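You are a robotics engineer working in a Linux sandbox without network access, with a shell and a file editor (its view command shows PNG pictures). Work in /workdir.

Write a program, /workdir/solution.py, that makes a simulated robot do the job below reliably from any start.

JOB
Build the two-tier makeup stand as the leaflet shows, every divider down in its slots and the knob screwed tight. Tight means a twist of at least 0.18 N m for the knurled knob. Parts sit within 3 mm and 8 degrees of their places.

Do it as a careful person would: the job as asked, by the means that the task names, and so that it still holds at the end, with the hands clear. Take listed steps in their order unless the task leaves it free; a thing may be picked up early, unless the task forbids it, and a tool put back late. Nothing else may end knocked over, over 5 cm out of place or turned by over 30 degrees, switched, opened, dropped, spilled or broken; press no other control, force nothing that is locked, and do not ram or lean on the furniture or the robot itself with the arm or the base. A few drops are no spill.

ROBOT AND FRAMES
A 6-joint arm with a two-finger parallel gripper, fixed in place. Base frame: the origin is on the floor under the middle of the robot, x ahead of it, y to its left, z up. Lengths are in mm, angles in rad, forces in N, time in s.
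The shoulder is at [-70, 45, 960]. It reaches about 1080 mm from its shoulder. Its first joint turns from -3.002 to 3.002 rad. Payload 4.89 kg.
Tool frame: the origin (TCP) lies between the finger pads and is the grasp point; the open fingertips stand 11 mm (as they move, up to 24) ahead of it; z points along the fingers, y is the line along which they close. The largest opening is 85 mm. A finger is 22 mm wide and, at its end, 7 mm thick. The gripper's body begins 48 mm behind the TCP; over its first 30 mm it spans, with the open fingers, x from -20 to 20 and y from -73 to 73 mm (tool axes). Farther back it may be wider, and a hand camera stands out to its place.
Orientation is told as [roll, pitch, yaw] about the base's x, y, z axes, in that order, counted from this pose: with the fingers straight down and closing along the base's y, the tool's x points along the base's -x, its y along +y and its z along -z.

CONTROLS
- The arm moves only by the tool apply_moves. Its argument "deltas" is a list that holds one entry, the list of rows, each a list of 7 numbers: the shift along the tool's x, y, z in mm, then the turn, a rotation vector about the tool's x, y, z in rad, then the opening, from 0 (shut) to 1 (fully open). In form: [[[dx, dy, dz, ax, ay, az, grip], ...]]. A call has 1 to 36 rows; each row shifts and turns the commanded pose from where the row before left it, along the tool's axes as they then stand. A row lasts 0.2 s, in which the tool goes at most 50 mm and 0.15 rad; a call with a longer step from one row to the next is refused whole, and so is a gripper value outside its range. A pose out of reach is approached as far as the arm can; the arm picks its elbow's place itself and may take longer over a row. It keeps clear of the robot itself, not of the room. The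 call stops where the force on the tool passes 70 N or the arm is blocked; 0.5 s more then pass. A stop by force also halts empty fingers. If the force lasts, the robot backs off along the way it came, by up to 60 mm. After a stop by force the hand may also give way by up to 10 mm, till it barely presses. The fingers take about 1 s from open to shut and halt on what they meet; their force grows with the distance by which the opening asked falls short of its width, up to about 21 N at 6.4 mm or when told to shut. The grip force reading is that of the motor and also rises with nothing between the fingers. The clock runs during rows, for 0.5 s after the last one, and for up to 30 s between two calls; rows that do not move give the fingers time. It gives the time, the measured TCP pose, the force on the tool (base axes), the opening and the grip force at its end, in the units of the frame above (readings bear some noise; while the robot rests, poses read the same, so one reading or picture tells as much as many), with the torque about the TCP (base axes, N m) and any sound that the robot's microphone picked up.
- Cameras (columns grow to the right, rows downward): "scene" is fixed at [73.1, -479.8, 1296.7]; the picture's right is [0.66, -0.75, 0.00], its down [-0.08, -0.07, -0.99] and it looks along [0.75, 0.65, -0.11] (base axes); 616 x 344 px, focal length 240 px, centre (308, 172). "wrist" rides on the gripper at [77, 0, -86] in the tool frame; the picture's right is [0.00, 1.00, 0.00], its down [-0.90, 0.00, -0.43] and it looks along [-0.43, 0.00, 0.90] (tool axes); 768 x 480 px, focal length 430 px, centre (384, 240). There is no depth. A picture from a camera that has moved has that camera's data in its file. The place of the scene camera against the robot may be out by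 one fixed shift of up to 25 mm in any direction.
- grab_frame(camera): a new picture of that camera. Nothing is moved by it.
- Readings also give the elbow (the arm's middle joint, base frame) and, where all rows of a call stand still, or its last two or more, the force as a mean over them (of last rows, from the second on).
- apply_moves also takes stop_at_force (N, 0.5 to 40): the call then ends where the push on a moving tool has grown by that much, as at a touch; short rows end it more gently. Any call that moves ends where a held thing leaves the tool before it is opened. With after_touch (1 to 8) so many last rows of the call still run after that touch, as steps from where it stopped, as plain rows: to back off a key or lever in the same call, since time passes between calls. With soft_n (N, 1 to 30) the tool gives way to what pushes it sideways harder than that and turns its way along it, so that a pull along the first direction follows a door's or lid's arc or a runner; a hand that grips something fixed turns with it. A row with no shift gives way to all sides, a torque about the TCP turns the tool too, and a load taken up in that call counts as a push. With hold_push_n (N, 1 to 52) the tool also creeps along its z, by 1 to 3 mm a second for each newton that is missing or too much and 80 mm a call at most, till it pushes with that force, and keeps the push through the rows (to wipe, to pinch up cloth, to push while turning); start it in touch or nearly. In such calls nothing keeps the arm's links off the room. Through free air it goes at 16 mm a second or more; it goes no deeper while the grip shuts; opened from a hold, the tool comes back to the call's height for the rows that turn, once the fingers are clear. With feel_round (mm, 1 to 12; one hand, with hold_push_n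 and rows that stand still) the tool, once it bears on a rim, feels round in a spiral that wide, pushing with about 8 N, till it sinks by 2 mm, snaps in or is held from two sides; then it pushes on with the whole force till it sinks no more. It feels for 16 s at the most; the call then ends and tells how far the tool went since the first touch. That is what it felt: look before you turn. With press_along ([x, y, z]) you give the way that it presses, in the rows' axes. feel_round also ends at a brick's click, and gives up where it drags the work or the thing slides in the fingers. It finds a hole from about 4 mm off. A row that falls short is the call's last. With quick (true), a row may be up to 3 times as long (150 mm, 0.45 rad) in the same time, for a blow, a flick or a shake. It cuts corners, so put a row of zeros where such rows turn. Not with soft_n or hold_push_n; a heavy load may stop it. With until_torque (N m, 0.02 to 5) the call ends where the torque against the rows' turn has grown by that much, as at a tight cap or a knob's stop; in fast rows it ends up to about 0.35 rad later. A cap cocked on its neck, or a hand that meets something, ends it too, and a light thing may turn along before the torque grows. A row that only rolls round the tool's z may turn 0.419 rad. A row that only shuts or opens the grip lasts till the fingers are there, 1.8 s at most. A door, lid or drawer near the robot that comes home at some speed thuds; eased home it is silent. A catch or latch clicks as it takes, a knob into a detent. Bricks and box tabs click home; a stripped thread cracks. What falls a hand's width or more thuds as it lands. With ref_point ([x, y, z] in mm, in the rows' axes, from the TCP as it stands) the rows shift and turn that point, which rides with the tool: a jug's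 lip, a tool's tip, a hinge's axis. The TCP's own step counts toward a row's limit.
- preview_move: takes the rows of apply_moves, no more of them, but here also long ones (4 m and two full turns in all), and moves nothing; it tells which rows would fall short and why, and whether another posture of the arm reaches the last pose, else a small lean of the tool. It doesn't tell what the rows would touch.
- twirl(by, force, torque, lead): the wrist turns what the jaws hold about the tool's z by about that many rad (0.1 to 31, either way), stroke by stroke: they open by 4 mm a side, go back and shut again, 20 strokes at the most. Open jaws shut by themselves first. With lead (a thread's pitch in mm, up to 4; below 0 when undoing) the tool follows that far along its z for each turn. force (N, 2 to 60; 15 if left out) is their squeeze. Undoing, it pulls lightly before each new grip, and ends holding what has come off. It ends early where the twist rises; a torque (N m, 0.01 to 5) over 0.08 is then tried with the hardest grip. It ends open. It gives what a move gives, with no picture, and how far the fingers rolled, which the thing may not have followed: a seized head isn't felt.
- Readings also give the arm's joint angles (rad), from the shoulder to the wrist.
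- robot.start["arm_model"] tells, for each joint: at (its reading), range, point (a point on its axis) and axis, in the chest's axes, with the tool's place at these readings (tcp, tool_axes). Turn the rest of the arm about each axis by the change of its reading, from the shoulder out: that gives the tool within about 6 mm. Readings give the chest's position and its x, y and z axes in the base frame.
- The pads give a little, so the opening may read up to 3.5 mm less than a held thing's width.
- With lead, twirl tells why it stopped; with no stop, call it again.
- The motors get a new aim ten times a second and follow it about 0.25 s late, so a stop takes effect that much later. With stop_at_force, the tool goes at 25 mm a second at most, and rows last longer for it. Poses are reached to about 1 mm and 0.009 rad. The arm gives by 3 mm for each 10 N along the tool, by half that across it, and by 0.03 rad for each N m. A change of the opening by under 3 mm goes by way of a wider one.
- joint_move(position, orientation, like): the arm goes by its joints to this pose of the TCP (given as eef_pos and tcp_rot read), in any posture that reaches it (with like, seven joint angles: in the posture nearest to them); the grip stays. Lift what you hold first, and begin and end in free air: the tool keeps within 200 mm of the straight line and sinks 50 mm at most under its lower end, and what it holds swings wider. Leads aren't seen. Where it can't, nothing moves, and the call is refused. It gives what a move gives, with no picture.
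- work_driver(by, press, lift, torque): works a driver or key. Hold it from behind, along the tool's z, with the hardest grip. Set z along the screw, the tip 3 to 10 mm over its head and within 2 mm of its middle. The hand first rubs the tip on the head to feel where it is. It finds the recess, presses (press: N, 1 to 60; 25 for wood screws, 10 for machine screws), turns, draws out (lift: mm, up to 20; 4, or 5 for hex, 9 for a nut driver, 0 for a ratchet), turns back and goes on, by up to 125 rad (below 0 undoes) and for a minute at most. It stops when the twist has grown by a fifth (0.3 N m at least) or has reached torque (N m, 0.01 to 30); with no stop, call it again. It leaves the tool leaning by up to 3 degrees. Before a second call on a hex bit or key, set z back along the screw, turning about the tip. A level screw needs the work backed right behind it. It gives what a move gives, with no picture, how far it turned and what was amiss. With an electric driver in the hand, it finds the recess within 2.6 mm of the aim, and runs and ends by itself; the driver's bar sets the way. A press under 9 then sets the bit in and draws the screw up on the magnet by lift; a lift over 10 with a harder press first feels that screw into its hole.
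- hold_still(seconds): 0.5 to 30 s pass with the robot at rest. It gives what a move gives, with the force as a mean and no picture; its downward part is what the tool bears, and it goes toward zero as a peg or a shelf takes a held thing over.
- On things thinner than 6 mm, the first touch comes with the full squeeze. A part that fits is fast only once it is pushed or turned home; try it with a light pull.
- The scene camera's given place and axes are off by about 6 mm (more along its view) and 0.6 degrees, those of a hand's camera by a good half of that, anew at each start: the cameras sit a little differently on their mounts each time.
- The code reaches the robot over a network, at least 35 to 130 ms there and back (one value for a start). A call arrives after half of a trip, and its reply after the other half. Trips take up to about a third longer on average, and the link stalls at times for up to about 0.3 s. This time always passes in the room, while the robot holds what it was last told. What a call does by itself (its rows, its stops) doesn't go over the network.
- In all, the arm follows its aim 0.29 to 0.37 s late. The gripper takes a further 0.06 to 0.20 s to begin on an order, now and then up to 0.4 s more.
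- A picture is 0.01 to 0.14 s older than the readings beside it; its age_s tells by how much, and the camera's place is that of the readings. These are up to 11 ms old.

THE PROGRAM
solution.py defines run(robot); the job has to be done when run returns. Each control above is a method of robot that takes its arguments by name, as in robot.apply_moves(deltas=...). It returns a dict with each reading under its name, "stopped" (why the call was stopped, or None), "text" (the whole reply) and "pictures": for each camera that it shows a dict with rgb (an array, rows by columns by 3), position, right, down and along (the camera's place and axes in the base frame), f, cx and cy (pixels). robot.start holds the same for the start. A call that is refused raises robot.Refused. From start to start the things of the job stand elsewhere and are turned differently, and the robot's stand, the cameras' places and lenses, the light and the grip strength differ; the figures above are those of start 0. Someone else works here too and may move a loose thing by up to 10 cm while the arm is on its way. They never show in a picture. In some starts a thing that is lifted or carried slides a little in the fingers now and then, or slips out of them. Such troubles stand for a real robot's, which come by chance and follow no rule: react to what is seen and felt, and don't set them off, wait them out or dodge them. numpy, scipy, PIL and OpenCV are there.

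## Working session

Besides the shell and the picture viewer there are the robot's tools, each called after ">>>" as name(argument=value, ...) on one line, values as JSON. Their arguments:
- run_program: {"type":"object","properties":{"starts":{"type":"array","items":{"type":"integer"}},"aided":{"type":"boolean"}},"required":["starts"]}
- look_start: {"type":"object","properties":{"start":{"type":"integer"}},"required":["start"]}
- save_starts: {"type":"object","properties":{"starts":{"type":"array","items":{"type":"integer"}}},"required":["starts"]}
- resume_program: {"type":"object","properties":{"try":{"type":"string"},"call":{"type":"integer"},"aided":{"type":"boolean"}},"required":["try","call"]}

Start 0 reads:
clock: 0.0
eef_pos: [71.6, 445.2, 1068.5]
tcp_rot: [0.0, 0.0, 0.0]
ft_force: [0.3, 0.2, -0.5]
moment: [-0.02, -0.01, -0.01]
opening: 85.3
grasp_force: 0.1
joint angles: [1.239, -0.145, 0.0, 1.895, 1.751, 1.571, 1.239]
elbow: [32.2, -54.8, 1382.5]
chest position: [-0.1, -0.1, 959.9]
chest axes: [[1.0, 0.0, 0.0], [0.0, 1.0, 0.0], [0.0, 0.0, 1.0]]
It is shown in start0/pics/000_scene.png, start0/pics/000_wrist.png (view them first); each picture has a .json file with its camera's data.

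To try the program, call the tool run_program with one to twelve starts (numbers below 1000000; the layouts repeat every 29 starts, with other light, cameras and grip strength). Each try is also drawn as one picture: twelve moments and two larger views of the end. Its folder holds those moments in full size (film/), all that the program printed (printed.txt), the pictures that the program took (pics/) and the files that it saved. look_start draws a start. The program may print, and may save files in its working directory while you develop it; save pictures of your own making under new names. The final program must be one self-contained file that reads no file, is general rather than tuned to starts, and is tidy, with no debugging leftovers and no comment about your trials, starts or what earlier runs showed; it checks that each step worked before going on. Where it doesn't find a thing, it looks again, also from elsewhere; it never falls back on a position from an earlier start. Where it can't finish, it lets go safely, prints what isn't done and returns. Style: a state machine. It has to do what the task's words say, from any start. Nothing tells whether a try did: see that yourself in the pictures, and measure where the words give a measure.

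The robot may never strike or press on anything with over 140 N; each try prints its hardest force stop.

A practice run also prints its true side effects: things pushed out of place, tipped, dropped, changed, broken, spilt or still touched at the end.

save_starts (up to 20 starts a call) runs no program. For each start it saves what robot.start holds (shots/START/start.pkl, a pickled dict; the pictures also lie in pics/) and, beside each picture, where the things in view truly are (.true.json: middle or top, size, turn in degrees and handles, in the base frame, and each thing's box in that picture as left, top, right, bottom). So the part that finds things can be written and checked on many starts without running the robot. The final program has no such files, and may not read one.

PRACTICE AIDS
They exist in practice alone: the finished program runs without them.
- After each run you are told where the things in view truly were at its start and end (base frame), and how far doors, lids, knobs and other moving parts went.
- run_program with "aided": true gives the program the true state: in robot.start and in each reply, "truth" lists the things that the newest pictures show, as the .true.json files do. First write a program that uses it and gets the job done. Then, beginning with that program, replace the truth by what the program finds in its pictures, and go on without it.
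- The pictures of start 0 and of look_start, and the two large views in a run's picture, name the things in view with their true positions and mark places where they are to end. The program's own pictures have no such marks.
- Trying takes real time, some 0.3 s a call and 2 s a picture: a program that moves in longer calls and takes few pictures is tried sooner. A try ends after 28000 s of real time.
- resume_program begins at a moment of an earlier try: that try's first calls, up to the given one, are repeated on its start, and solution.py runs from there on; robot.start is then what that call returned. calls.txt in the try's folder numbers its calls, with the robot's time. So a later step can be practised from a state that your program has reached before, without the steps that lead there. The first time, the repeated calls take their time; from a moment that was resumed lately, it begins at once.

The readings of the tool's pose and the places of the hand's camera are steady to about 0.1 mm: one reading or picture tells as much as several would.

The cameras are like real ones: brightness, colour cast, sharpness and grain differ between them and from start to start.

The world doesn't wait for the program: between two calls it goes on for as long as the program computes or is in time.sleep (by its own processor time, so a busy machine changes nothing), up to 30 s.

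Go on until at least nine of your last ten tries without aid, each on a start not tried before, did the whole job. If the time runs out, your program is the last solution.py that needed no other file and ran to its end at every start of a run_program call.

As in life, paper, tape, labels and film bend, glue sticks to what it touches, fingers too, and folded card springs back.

```bash
cd /workdir; ls -laR . | head -50; cat start0/pics/*.json; nproc; free -g; python3 -V
```

```text
.:
total 16
drwxr-xr-x  4 agent agent 4096 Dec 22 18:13 .
drwxr-xr-x 22 root  root  4096 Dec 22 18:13 ..
drwxr-xr-x  2 agent agent 4096 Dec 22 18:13 pics
drwxr-xr-x  3 agent agent 4096 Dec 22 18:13 start0

./pics:
total 8
drwxr-xr-x 2 agent agent 4096 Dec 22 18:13 .
drwxr-xr-x 4 agent agent 4096 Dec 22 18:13 ..

./start0:
total 12
drwxr-xr-x 3 agent agent 4096 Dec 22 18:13 .
drwxr-xr-x 4 agent agent 4096 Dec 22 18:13 ..
drwxr-xr-x 2 agent agent 4096 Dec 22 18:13 pics

./start0/pics:
total 736
drwxr-xr-x 2 agent agent   4096 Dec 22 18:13 .
drwxr-xr-x 3 agent agent   4096 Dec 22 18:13 ..
-rw-r--r-- 1 agent agent    195 Jan  1  1970 000_scene.json
-rw-r--r-- 1 agent agent 267079 Jan  1  1970 000_scene.png
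-rw-r--r-- 1 agent agent    188 Jan  1  1970 000_wrist.json
-rw-r--r-- 1 agent agent 463910 Jan  1  1970 000_wrist.png
{"position": [73.1, -479.8, 1296.7], "right": [0.6579, -0.7531, 0.0], "down": [-0.0819, -0.0716, -0.9941], "along": [0.7486, 0.654, -0.1088], "f": 239.9, "cx": 308.0, "cy": 172.0, "age_s": 0.065}{"position": [-5.2, 444.8, 1155.0], "right": [-0.0005, 1.0, -0.0002], "down": [0.9024, 0.0005, 0.431], "along": [0.431, 0.0, -0.9024], "f": 430.1, "cx": 384.0, "cy": 240.0, "age_s": 0.053}2
               total        used        free      shared  buff/cache   available
Mem:               3           0           3           0           0           3
Swap:              0           0           0
Python 3.13.15
```

View /workdir/start0/pics/000_scene.png

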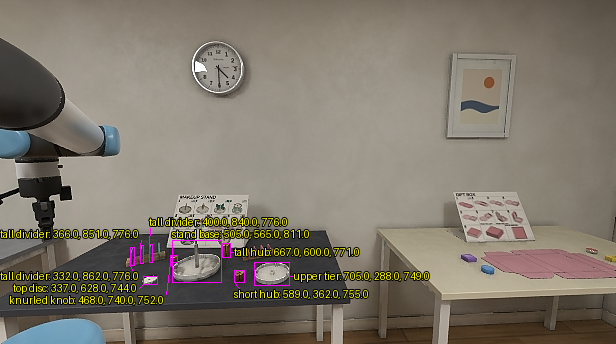

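View /workdir/start0/pics/000_wrist.png

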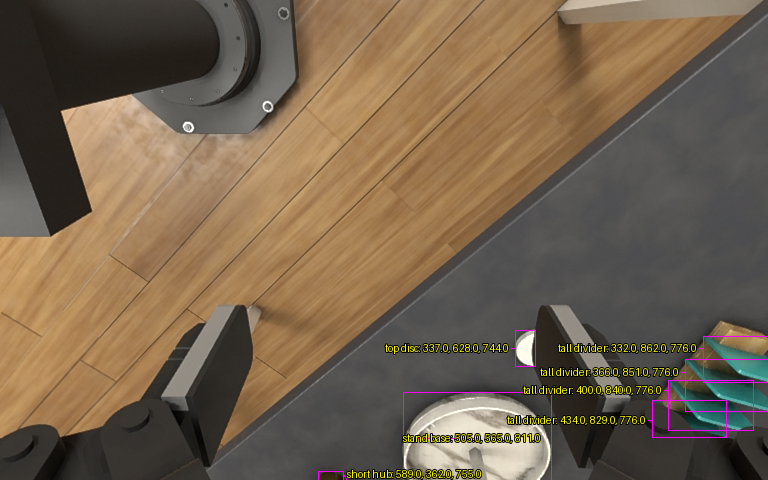

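>>> save_starts(starts=[0,1,2,3,4,5,6,7,8,9,10,11,12,13,14,15,16,17,18,19])

```text
shots/0: start.pkl, pics/000_scene.true.json, pics/000_wrist.true.json
shots/1: start.pkl, pics/000_scene.true.json, pics/000_wrist.true.json
shots/2: start.pkl, pics/000_scene.true.json, pics/000_wrist.true.json
shots/3: start.pkl, pics/000_scene.true.json, pics/000_wrist.true.json
shots/4: start.pkl, pics/000_scene.true.json, pics/000_wrist.true.json
shots/5: start.pkl, pics/000_scene.true.json, pics/000_wrist.true.json
shots/6: start.pkl, pics/000_scene.true.json, pics/000_wrist.true.json
shots/7: start.pkl, pics/000_scene.true.json, pics/000_wrist.true.json
shots/8: start.pkl, pics/000_scene.true.json, pics/000_wrist.true.json
shots/9: start.pkl, pics/000_scene.true.json, pics/000_wrist.true.json
shots/10: start.pkl, pics/000_scene.true.json, pics/000_wrist.true.json
shots/11: start.pkl, pics/000_scene.true.json, pics/000_wrist.true.json
shots/12: start.pkl, pics/000_scene.true.json, pics/000_wrist.true.json
shots/13: start.pkl, pics/000_scene.true.json, pics/000_wrist.true.json
shots/14: start.pkl, pics/000_scene.true.json, pics/000_wrist.true.json
shots/15: start.pkl, pics/000_scene.true.json, pics/000_wrist.true.json
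shots/16: start.pkl, pics/000_scene.true.json, pics/000_wrist.true.json
shots/17: start.pkl, pics/000_scene.true.json, pics/000_wrist.true.json
shots/18: start.pkl, pics/000_scene.true.json, pics/000_wrist.true.json
shots/19: start.pkl, pics/000_scene.true.json, pics/000_wrist.true.json
```

>>> look_start(start=1)

```text
clock: 0.0
eef_pos: [467.4, 444.6, 1075.3]
tcp_rot: [0.0, 0.0, 0.0]
ft_force: [0.2, 0.4, -0.4]
moment: [0.0, -0.05, 0.0]
opening: 85.2
grasp_force: 0.1
joint angles: [0.606, 0.237, 0.0, 1.477, 1.714, 1.571, 0.606]
elbow: [137.5, 64.5, 1372.5]
chest position: [-0.0, 0.1, 960.3]
chest axes: [[1.0, 0.0, 0.0], [0.0, 1.0, 0.0], [0.0, 0.0, 1.0]]
pictures: runs/002_start1/pics/000_scene.png, runs/002_start1/pics/000_wrist.png
```

```bash
cd /workdir; ls -R shots/0 runs; cat shots/0/pics/000_scene.true.json; echo; cat shots/0/pics/000_wrist.true.json; python3 -c "
import pickle
d=pickle.load(open('shots/0/start.pkl','rb'))
for k,v in d.items():
    if k=='pictures':
        for c,p in v.items(): print(c,{a:(b if a!='rgb' else b.shape) for a,b in p.items()})
    else: print(k,repr(v))
"; pip list 2>/dev/null; which gcc g++ cc
```

```text
runs:
002_start1

runs/002_start1:
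pics

runs/002_start1/pics:
000_scene.json
000_scene.png
000_wrist.json
000_wrist.png

shots/0:
pics
start.pkl

shots/0/pics:
000_scene.json
000_scene.png
000_scene.true.json
000_wrist.json
000_wrist.png
000_wrist.true.json
{"time_s": 0.0, "things": [{"name": "stand base", "centre": [505.0, 565.0, 811.0], "size": [196.0, 196.0, 142.0], "yaw": -43.0, "tilt": 0, "foot_top_z": [740.0, 882.0], "box": [172, 240, 221, 282]}, {"name": "tall hub", "centre": [667.0, 600.0, 771.0], "size": [38.0, 38.0, 62.0], "yaw": -124.0, "tilt": 0, "foot_top_z": [740.0, 802.0], "box": [222, 243, 230, 257]}, {"name": "short hub", "centre": [589.0, 362.0, 755.0], "size": [38.0, 38.0, 30.0], "yaw": 60.0, "tilt": 0, "foot_top_z": [740.0, 770.0], "box": [234, 270, 244, 282]}, {"name": "upper tier", "centre": [705.0, 288.0, 749.0], "size": [152.0, 152.0, 18.0], "yaw": 123.0, "tilt": 0, "foot_top_z": [740.0, 758.0], "box": [254, 262, 289, 285]}, {"name": "tall divider", "centre": [332.0, 862.0, 776.0], "size": [82.0, 4.0, 60.0], "yaw": 72.0, "tilt": 0, "foot_top_z": [746.0, 806.0], "box": [130, 247, 134, 265]}, {"name": "tall divider", "centre": [366.0, 851.0, 776.0], "size": [82.0, 4.0, 60.0], "yaw": 72.0, "tilt": 0, "foot_top_z": [746.0, 806.0], "box": [140, 245, 143, 263]}, {"name": "tall divider", "centre": [400.0, 840.0, 776.0], "size": [82.0, 4.0, 60.0], "yaw": 72.0, "tilt": 0, "foot_top_z": [746.0, 806.0], "box": [149, 244, 152, 262]}, {"name": "tall divider", "centre": [434.0, 829.0, 776.0], "size": [82.0, 4.0, 60.0], "yaw": 72.0, "tilt": 0, "foot_top_z": [746.0, 806.0]}, {"name": "top disc", "centre": [337.0, 628.0, 744.0], "size": [50.0, 50.0, 9.0], "yaw": -67.0, "tilt": 0, "foot_top_z": [740.0, 749.0], "box": [143, 276, 157, 284]}, {"name": "knurled knob", "centre": [468.0, 740.0, 752.0], "size":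 [30.0, 30.0, 25.0], "yaw": 74.0, "tilt": 0, "foot_top_z": [740.0, 765.0], "box": [170, 255, 177, 262]}]}
{"time_s": 0.0, "things": [{"name": "stand base", "centre": [505.0, 565.0, 811.0], "size": [196.0, 196.0, 142.0], "yaw": -43.0, "tilt": 0, "foot_top_z": [740.0, 882.0], "box": [403, 392, 551, 480]}, {"name": "tall hub", "centre": [667.0, 600.0, 771.0], "size": [38.0, 38.0, 62.0], "yaw": -124.0, "tilt": 0, "foot_top_z": [740.0, 802.0]}, {"name": "short hub", "centre": [589.0, 362.0, 755.0], "size": [38.0, 38.0, 30.0], "yaw": 60.0, "tilt": 0, "foot_top_z": [740.0, 770.0], "box": [318, 471, 343, 480]}, {"name": "upper tier", "centre": [705.0, 288.0, 749.0], "size": [152.0, 152.0, 18.0], "yaw": 123.0, "tilt": 0, "foot_top_z": [740.0, 758.0]}, {"name": "tall divider", "centre": [332.0, 862.0, 776.0], "size": [82.0, 4.0, 60.0], "yaw": 72.0, "tilt": 0, "foot_top_z": [746.0, 806.0], "box": [703, 336, 768, 382]}, {"name": "tall divider", "centre": [366.0, 851.0, 776.0], "size": [82.0, 4.0, 60.0], "yaw": 72.0, "tilt": 0, "foot_top_z": [746.0, 806.0], "box": [685, 359, 768, 411]}, {"name": "tall divider", "centre": [400.0, 840.0, 776.0], "size": [82.0, 4.0, 60.0], "yaw": 72.0, "tilt": 0, "foot_top_z": [746.0, 806.0], "box": [668, 380, 753, 430]}, {"name": "tall divider", "centre": [434.0, 829.0, 776.0], "size": [82.0, 4.0, 60.0], "yaw": 72.0, "tilt": 0, "foot_top_z": [746.0, 806.0], "box": [652, 400, 726, 437]}, {"name": "top disc", "centre": [337.0, 628.0, 744.0], "size": [50.0, 50.0, 9.0], "yaw": -67.0, "tilt": 0, "foot_top_z": [740.0, 749.0], "box": [515, 330, 535, 366]}, {"name": "knurled knob", "centre": [468.0, 740.0, 752.0], "size": [30.0, 30.0, 25.0], "yaw": 74.0, "tilt": 0, "foot_top_z": [740.0, 765.0]}]}stopped None
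text 'clock: 0.0\neef_pos: [71.6, 445.2, 1068.5]\ntcp_rot: [0.0, 0.0, 0.0]\nft_force: [0.3, 0.2, -0.5]\nmoment: [-0.02, -0.01, -0.01]\nopening: 85.3\ngrasp_force: 0.1\njoint angles: [1.239, -0.145, 0.0, 1.895, 1.751, 1.571, 1.239]\nelbow: [32.2, -54.8, 1382.5]\nchest position: [-0.1, -0.1, 959.9]\nchest axes: [[1.0, 0.0, 0.0], [0.0, 1.0, 0.0], [0.0, 0.0, 1.0]]'
clock 0.0
eef_pos [71.6, 445.2, 1068.5]
tcp_rot [0.0, 0.0, 0.0]
ft_force [0.3, 0.2, -0.5]
moment [-0.02, -0.01, -0.01]
opening 85.3
grasp_force 0.1
joint angles [1.239, -0.145, 0.0, 1.895, 1.751, 1.571, 1.239]
elbow [32.2, -54.8, 1382.5]
chest position [-0.1, -0.1, 959.9]
chest axes [[1.0, 0.0, 0.0], [0.0, 1.0, 0.0], [0.0, 0.0, 1.0]]
scene {'position': array([  73.1, -479.8, 1296.7]), 'right': array([ 0.6579, -0.7531,  0.    ]), 'down': array([-0.0819, -0.0716, -0.9941]), 'along': array([ 0.7486,  0.654 , -0.1088]), 'f': 239.9, 'cx': 308.0, 'cy': 172.0, 'age_s': 0.065, 'rgb': (344, 616, 3)}
wrist {'position': array([  -5.2,  444.8, 1155. ]), 'right': array([-5.e-04,  1.e+00, -2.e-04]), 'down': array([9.024e-01, 5.000e-04, 4.310e-01]), 'along': array([ 0.431 ,  0.    , -0.9024]), 'f': 430.1, 'cx': 384.0, 'cy': 240.0, 'age_s': 0.053, 'rgb': (480, 768, 3)}
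arm_model {'at': [1.23918, -0.14416, 0.0, 1.89525, 1.75109, 1.5708, 1.23918], 'range': [[-2.96706, 2.96706], [-1.65806, 1.95477], [0.0, 0.0], [0.03491, 2.86234], [-1.15192, 4.76475], [-2.96706, 2.96706], [-3.05433, 3.05433]], 'point': [[60.0, 0.0, 0.0], [-70.5, 44.9, 0.0], [-70.5, 44.9, 0.0], [33.5, -55.5, 420.6], [159.1, 309.2, 350.3], [39.0, 350.5, 350.3], [71.5, 445.1, 250.3]], 'axis': [[0.0, 0.0, 1.0], [-0.9455, 0.3256, 0.0], [0.0, 0.0, 0.0], [-0.9455, 0.3256, 0.0], [0.9455, -0.3256, 0.0], [-0.3256, -0.9455, -0.0001], [0.0, 0.0001, -1.0]], 'slides': [False, False, False, False, False, False, False], 'tcp': [71.5, 445.1, 108.3], 'tool_axes': [[-1.0, 0.0, 0.0], [0.0, 1.0, 0.0001], [0.0, 0.0001, -1.0]]}which: no gcc in (/usr/local/sbin:/usr/local/bin:/usr/sbin:/usr/bin:/sbin:/bin)
which: no g++ in (/usr/local/sbin:/usr/local/bin:/usr/sbin:/usr/bin:/sbin:/bin)
which: no cc in (/usr/local/sbin:/usr/local/bin:/usr/sbin:/usr/bin:/sbin:/bin)
```

View /workdir/runs/002_start1/pics/000_scene.png

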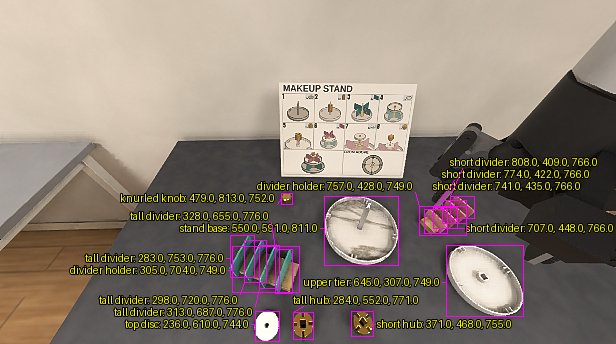

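View /workdir/runs/002_start1/pics/000_wrist.png

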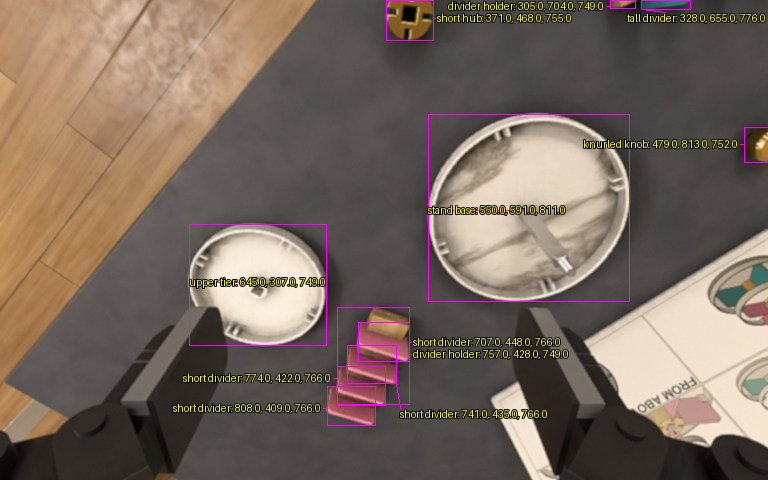

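>>> save_starts(starts=[20,21,22,23,24,25,26,27,28,29,30,31,32,33,34,35,36,37,38,39])

```text
shots/20: start.pkl, pics/000_scene.true.json, pics/000_wrist.true.json
shots/21: start.pkl, pics/000_scene.true.json, pics/000_wrist.true.json
shots/22: start.pkl, pics/000_scene.true.json, pics/000_wrist.true.json
shots/23: start.pkl, pics/000_scene.true.json, pics/000_wrist.true.json
shots/24: start.pkl, pics/000_scene.true.json, pics/000_wrist.true.json
shots/25: start.pkl, pics/000_scene.true.json, pics/000_wrist.true.json
shots/26: start.pkl, pics/000_scene.true.json, pics/000_wrist.true.json
shots/27: start.pkl, pics/000_scene.true.json, pics/000_wrist.true.json
shots/28: start.pkl, pics/000_scene.true.json, pics/000_wrist.true.json
shots/29: start.pkl, pics/000_scene.true.json, pics/000_wrist.true.json
shots/30: start.pkl, pics/000_scene.true.json, pics/000_wrist.true.json
shots/31: start.pkl, pics/000_scene.true.json, pics/000_wrist.true.json
shots/32: start.pkl, pics/000_scene.true.json, pics/000_wrist.true.json
shots/33: start.pkl, pics/000_scene.true.json, pics/000_wrist.true.json
shots/34: start.pkl, pics/000_scene.true.json, pics/000_wrist.true.json
shots/35: start.pkl, pics/000_scene.true.json, pics/000_wrist.true.json
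shots/36: start.pkl, pics/000_scene.true.json, pics/000_wrist.true.json
shots/37: start.pkl, pics/000_scene.true.json, pics/000_wrist.true.json
shots/38: start.pkl, pics/000_scene.true.json, pics/000_wrist.true.json
shots/39: start.pkl, pics/000_scene.true.json, pics/000_wrist.true.json
```

```bash
cd /workdir; mkdir -p tmp; cat > tmp/mont.py <<'E'
import pickle,numpy as np,cv2,json
from PIL import Image
ims=[];ws=[]
for s in range(40):
    d=pickle.load(open(f'shots/{s}/start.pkl','rb'))
    p=d['pictures']['scene'];w=d['pictures']['wrist']
    print(s,d['eef_pos'],d['tcp_rot'],p['position'],p['along'],p['f'],p['rgb'].shape,w['f'],w['rgb'].shape,d['chest position'],d['arm_model']['point'][0],d['arm_model']['point'][1])
    a=cv2.resize(p['rgb'],(616,344)).copy();cv2.putText(a,str(s),(5,25),0,0.8,(255,0,0),2);ims.append(a)
    a=cv2.resize(w['rgb'],(384,240)).copy();cv2.putText(a,str(s),(5,25),0,0.8,(255,0,0),2);ws.append(a)
for k in range(3):
    Image.fromarray(np.vstack([np.hstack(ims[k*12+i*3:k*12+i*3+3]) for i in range(4)])).save(f'tmp/scenes{k}.png')
Image.fromarray(np.vstack([np.hstack(ws[i*5:i*5+5]) for i in range(6)])).save(f'tmp/wr.png')
E
python3 tmp/mont.py; python3 -c "import cv2,scipy,numpy;print(cv2.__version__,scipy.__version__,numpy.__version__)"; python3 -c "import matplotlib"; python3 -c "import sklearn"; python3 -c "import numba"
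```

```text
0 [71.6, 445.2, 1068.5] [0.0, 0.0, 0.0] [  73.1 -479.8 1296.7] [ 0.7486  0.654  -0.1088] 239.9 (344, 616, 3) 430.1 (480, 768, 3) [-0.1, -0.1, 959.9] [60.0, 0.0, 0.0] [-70.5, 44.9, 0.0]
1 [467.4, 444.6, 1075.3] [0.0, 0.0, 0.0] [ 235.2  514.5 1277.5] [ 0.4931  0.4705 -0.7318] 204.7 (344, 616, 3) 430.1 (480, 768, 3) [-0.0, 0.1, 960.3] [60.0, 0.0, 0.0] [-18.5, 113.5, 0.0]
2 [170.6, 569.1, 986.3] [0.0, 0.0, 0.0] [ 221.3  646.2 1269.5] [ 0.0419 -0.1234 -0.9915] 207.3 (344, 616, 3) 430.1 (480, 768, 3) [-0.1, -0.1, 960.2] [60.0, 0.0, 0.0] [-65.7, 57.0, 0.0]
3 [423.0, 459.5, 1069.5] [0.0, 0.0, 0.0] [  46.8 -475.5 1281.6] [-0.1047  0.7957 -0.5966] 217.0 (344, 616, 3) 430.1 (480, 768, 3) [-0.1, 0.0, 960.0] [60.0, 0.0, 0.0] [-25.8, 108.1, 0.0]
4 [447.5, 264.7, 1043.0] [0.0, 0.0, 0.0] [  64.1  512.7 1435.8] [ 0.4579  0.4139 -0.7868] 184.4 (344, 616, 3) 430.1 (480, 768, 3) [0.1, -0.1, 960.0] [60.0, 0.0, 0.0] [17.9, 131.4, 0.0]
5 [543.1, 146.2, 1054.0] [0.0, 0.0, 0.0] [ 397.   493.3 1430.1] [-0.0975 -0.2178 -0.9711] 186.0 (344, 616, 3) 430.1 (480, 768, 3) [0.0, -0.0, 960.1] [60.0, 0.0, 0.0] [56.5, 138.0, 0.0]
6 [382.1, 498.1, 991.4] [0.0, 0.0, 0.002] [ 222.2 -476.6 1440.1] [ 0.071   0.758  -0.6484] 252.8 (344, 616, 3) 430.1 (480, 768, 3) [-0.2, 0.0, 959.9] [60.0, 0.0, 0.0] [-35.9, 99.2, 0.0]
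7 [223.8, 391.0, 1033.1] [0.0, 0.0, 0.0] [ 403.5  644.  1430. ] [ 0.1135 -0.1945 -0.9743] 223.5 (344, 616, 3) 430.1 (480, 768, 3) [-0.0, 0.1, 960.1] [60.0, 0.0, 0.0] [-43.9, 90.8, 0.0]
8 [552.0, 95.8, 1071.8] [0.0, 0.0, 0.002] [  66.9  641.  1435.8] [ 0.5469 -0.2892 -0.7856] 234.3 (344, 616, 3) 430.1 (480, 768, 3) [0.1, 0.0, 960.1] [60.0, 0.0, 0.0] [70.8, 137.6, 0.0]
9 [527.1, 190.8, 1018.5] [0.0, 0.0, 0.0] [  69.2  652.2 1436. ] [ 0.6228  0.0716 -0.7791] 225.1 (344, 616, 3) 430.1 (480, 768, 3) [0.0, -0.2, 959.9] [60.0, 0.0, 0.0] [43.6, 137.0, 0.0]
10 [214.1, 392.5, 1019.0] [0.0, 0.0, 0.0] [  55.9  638.7 1272. ] [ 0.1919 -0.3672 -0.9101] 199.6 (344, 616, 3) 430.1 (480, 768, 3) [-0.1, -0.0, 960.0] [60.0, 0.0, 0.0] [-45.8, 88.6, 0.0]
11 [172.1, 396.0, 1049.3] [0.0, 0.0, 0.0] [  58.9 -470.5 1299.5] [ 0.2891  0.9571 -0.0186] 237.7 (344, 616, 3) 430.1 (480, 768, 3) [0.1, -0.0, 960.0] [60.0, 0.0, 0.0] [-53.3, 78.8, 0.0]
12 [486.1, -165.7, 1034.8] [0.0, 0.0, 0.0] [  66.9  632.5 1441.1] [ 0.5479 -0.5666 -0.6154] 208.8 (344, 616, 3) 430.1 (480, 768, 3) [0.0, 0.1, 960.1] [60.0, 0.0, 0.0] [145.4, 108.4, 0.0]
13 [432.9, 351.3, 1009.6] [0.0, 0.0, 0.0] [  66.3  640.7 1275.6] [ 0.5288 -0.3016 -0.7934] 240.3 (344, 616, 3) 430.1 (480, 768, 3) [-0.2, 0.0, 960.0] [60.0, 0.0, 0.0] [-5.0, 121.7, 0.0]
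14 [430.9, 456.7, 1085.1] [0.0, 0.0, 0.0] [  61.4  646.2 1431.7] [ 0.3711 -0.1217 -0.9206] 214.6 (344, 616, 3) 430.1 (480, 768, 3) [0.0, -0.1, 960.0] [60.0, 0.0, 0.0] [-24.4, 109.2, 0.0]
15 [258.2, 539.3, 994.1] [0.0, 0.0, 0.0] [ 412.  -479.2 1280.7] [ 0.3917  0.674  -0.6264] 250.5 (344, 616, 3) 430.1 (480, 768, 3) [-0.3, -0.1, 960.0] [60.0, 0.0, 0.0] [-54.8, 76.5, 0.0]
16 [330.6, 471.1, 1056.1] [0.0, 0.0, 0.0] [ 399.9  499.7 1429.2] [-0.0023 -0.007  -1.    ] 269.9 (344, 616, 3) 430.1 (480, 768, 3) [0.1, -0.1, 960.0] [60.0, 0.0, 0.0] [-39.0, 96.1, 0.0]
17 [470.4, 321.1, 994.9] [0.0, 0.002, 0.002] [ 225.5  648.9 1269.7] [ 0.1786 -0.0373 -0.9832] 184.4 (344, 616, 3) 430.1 (480, 768, 3) [-0.0, -0.1, 960.0] [60.0, 0.0, 0.0] [5.9, 126.9, 0.0]
18 [422.8, 420.9, 1088.2] [0.0, 0.0, 0.0] [ 236.5  660.4 1436.1] [ 0.5344  0.3353 -0.7759] 189.2 (344, 616, 3) 430.1 (480, 768, 3) [0.1, -0.0, 959.9] [60.0, 0.0, 0.0] [-19.7, 112.6, 0.0]
19 [531.5, 178.5, 1076.3] [0.0, 0.0, 0.0] [  70.4 -491.8 1438.4] [ 0.6611  0.2647 -0.7021] 192.0 (344, 616, 3) 430.1 (480, 768, 3) [0.1, 0.0, 960.0] [60.0, 0.0, 0.0] [47.2, 137.4, 0.0]
20 [547.6, 118.6, 986.0] [0.0, 0.0, 0.0] [ 234.8  649.1 1433.1] [ 0.4812 -0.0291 -0.8761] 209.0 (344, 616, 3) 430.1 (480, 768, 3) [0.1, -0.0, 959.9] [60.0, 0.0, 0.0] [64.4, 137.9, 0.0]
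21 [41.6, 430.4, 997.2] [0.0, 0.0, 0.0] [  66.9 -481.  1442.6] [ 0.5491  0.6143 -0.5666] 233.6 (344, 616, 3) 430.1 (480, 768, 3) [0.1, -0.0, 960.1] [60.0, 0.0, 0.0] [-72.9, 37.3, 0.0]
22 [248.2, 403.2, 1051.0] [0.0, 0.0, 0.002] [ 227.6  504.9 1270.6] [ 0.2479  0.1582 -0.9558] 266.3 (344, 616, 3) 430.1 (480, 768, 3) [0.0, -0.0, 960.0] [60.0, 0.0, 0.0] [-41.7, 93.3, 0.0]
23 [252.0, 552.1, 1065.8] [0.0, 0.0, 0.0] [ 390.7 -476.1 1282.8] [-0.2999  0.7737 -0.558 ] 224.4 (344, 616, 3) 430.1 (480, 768, 3) [0.1, -0.3, 960.1] [60.0, 0.0, 0.0] [-56.5, 74.0, 0.0]
24 [536.9, 335.3, 1067.0] [0.0, 0.002, 0.001] [ 398.8  641.6 1430.4] [-0.0397 -0.2716 -0.9616] 214.1 (344, 616, 3) 430.1 (480, 768, 3) [0.2, 0.1, 959.8] [60.0, 0.0, 0.0] [8.8, 128.2, 0.0]
25 [345.0, 471.3, 1027.2] [0.0, 0.0, 0.0] [ 208.3 -625.6 1285.3] [-0.3803  0.7916 -0.4783] 199.9 (344, 616, 3) 430.1 (480, 768, 3) [-0.0, -0.1, 960.1] [60.0, 0.0, 0.0] [-37.2, 98.0, 0.0]
26 [279.7, 534.3, 1069.5] [0.0, 0.0, 0.002] [  65.4 -631.7 1440.7] [ 0.5017  0.5946 -0.6282] 221.0 (344, 616, 3) 430.1 (480, 768, 3) [0.1, -0.0, 959.8] [60.0, 0.0, 0.0] [-52.0, 80.7, 0.0]
27 [-0.4, 613.8, 1034.3] [0.0, 0.0, 0.0] [  64.2  653.7 1432.9] [ 0.4609  0.1214 -0.8791] 195.6 (344, 616, 3) 430.1 (480, 768, 3) [-0.1, -0.0, 960.0] [60.0, 0.0, 0.0] [-77.0, 16.7, 0.0]
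28 [419.0, 311.3, 1027.7] [0.0, 0.0, 0.002] [  69.5  498.6 1276.2] [ 0.6307 -0.0443 -0.7748] 200.5 (344, 616, 3) 430.1 (480, 768, 3) [-0.1, 0.2, 959.9] [60.0, 0.0, 0.0] [2.7, 125.6, 0.0]
29 [295.1, 524.3, 1057.3] [0.0, 0.0, 0.002] [  78.2 -488.5 1295. ] [ 0.9132  0.3733 -0.1632] 184.4 (344, 616, 3) 430.1 (480, 768, 3) [0.1, -0.0, 960.0] [60.0, 0.0, 0.0] [-49.3, 84.3, 0.0]
30 [235.7, 379.0, 985.8] [0.0, 0.0, 0.0] [ 401.9  495.7 1429.5] [ 0.0597 -0.1373 -0.9887] 242.4 (344, 616, 3) 430.1 (480, 768, 3) [-0.0, -0.1, 960.0] [60.0, 0.0, 0.0] [-40.0, 95.1, 0.0]
31 [371.3, 374.7, 1082.9] [0.0, 0.0, 0.0] [ 390.7  642.1 1431.7] [-0.3012 -0.2551 -0.9188] 217.8 (344, 616, 3) 430.1 (480, 768, 3) [0.0, 0.1, 960.0] [60.0, 0.0, 0.0] [-17.8, 114.0, 0.0]
32 [226.6, 435.2, 991.3] [0.0, 0.0, 0.0] [ 402.8  643.4 1270. ] [ 0.0893 -0.2118 -0.9732] 213.2 (344, 616, 3) 430.1 (480, 768, 3) [-0.1, 0.2, 960.3] [60.0, 0.0, 0.0] [-49.2, 84.3, 0.0]
33 [261.7, 574.5, 1008.8] [0.0, 0.0, 0.001] [ 402.   643.6 1429.9] [ 0.0654 -0.2092 -0.9757] 207.9 (344, 616, 3) 430.1 (480, 768, 3) [-0.1, -0.1, 959.8] [60.0, 0.0, 0.0] [-57.0, 73.3, 0.0]
34 [525.4, 195.3, 1053.5] [0.0, 0.0, 0.0] [ 409.1  498.4 1430.6] [ 0.2931 -0.0491 -0.9548] 207.6 (344, 616, 3) 430.1 (480, 768, 3) [-0.1, -0.1, 960.2] [60.0, 0.0, 0.0] [42.3, 136.9, 0.0]
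35 [598.7, 93.2, 1079.4] [0.0, 0.0, 0.0] [  71.6  501.7 1278.1] [ 0.6995  0.0549 -0.7125] 226.2 (344, 616, 3) 430.1 (480, 768, 3) [-0.0, 0.1, 960.0] [60.0, 0.0, 0.0] [70.6, 137.6, 0.0]
36 [539.7, 150.9, 1031.2] [0.003, 0.0, 0.002] [ 407.4  502.2 1430.2] [ 0.2412  0.0711 -0.9679] 207.0 (344, 616, 3) 430.1 (480, 768, 3) [-0.2, -0.2, 960.1] [60.0, 0.0, 0.0] [55.4, 137.9, 0.0]
37 [254.3, 378.5, 1015.1] [0.0, 0.0, 0.0] [ 222.2  644.  1429.9] [ 0.0712 -0.1944 -0.9783] 273.8 (344, 616, 3) 430.1 (480, 768, 3) [0.0, -0.1, 960.1] [60.0, 0.0, 0.0] [-36.6, 98.5, 0.0]
38 [294.0, 387.6, 1078.4] [0.0, 0.0, 0.0] [ 225.   642.7 1270.5] [ 0.1625 -0.235  -0.9583] 184.4 (344, 616, 3) 430.1 (480, 768, 3) [0.1, 0.0, 960.0] [60.0, 0.0, 0.0] [-31.7, 103.1, 0.0]
39 [580.4, 33.8, 1030.1] [0.0, 0.0, 0.0] [ 406.7  490.1 1431.6] [ 0.2191 -0.3209 -0.9214] 184.4 (344, 616, 3) 430.1 (480, 768, 3) [-0.2, 0.0, 960.0] [60.0, 0.0, 0.0] [86.8, 135.4, 0.0]
4.12.0 1.16.1 2.3.5Traceback (most recent call last):
  File "<string>", line 1, in <module>
    import matplotlib
ModuleNotFoundError: No module named 'matplotlib'
Traceback (most recent call last):
  File "<string>", line 1, in <module>
    import sklearn
ModuleNotFoundError: No module named 'sklearn'
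Traceback (most recent call last):
  File "<string>", line 1, in <module>
    import numba
ModuleNotFoundError: No module named 'numba'
```

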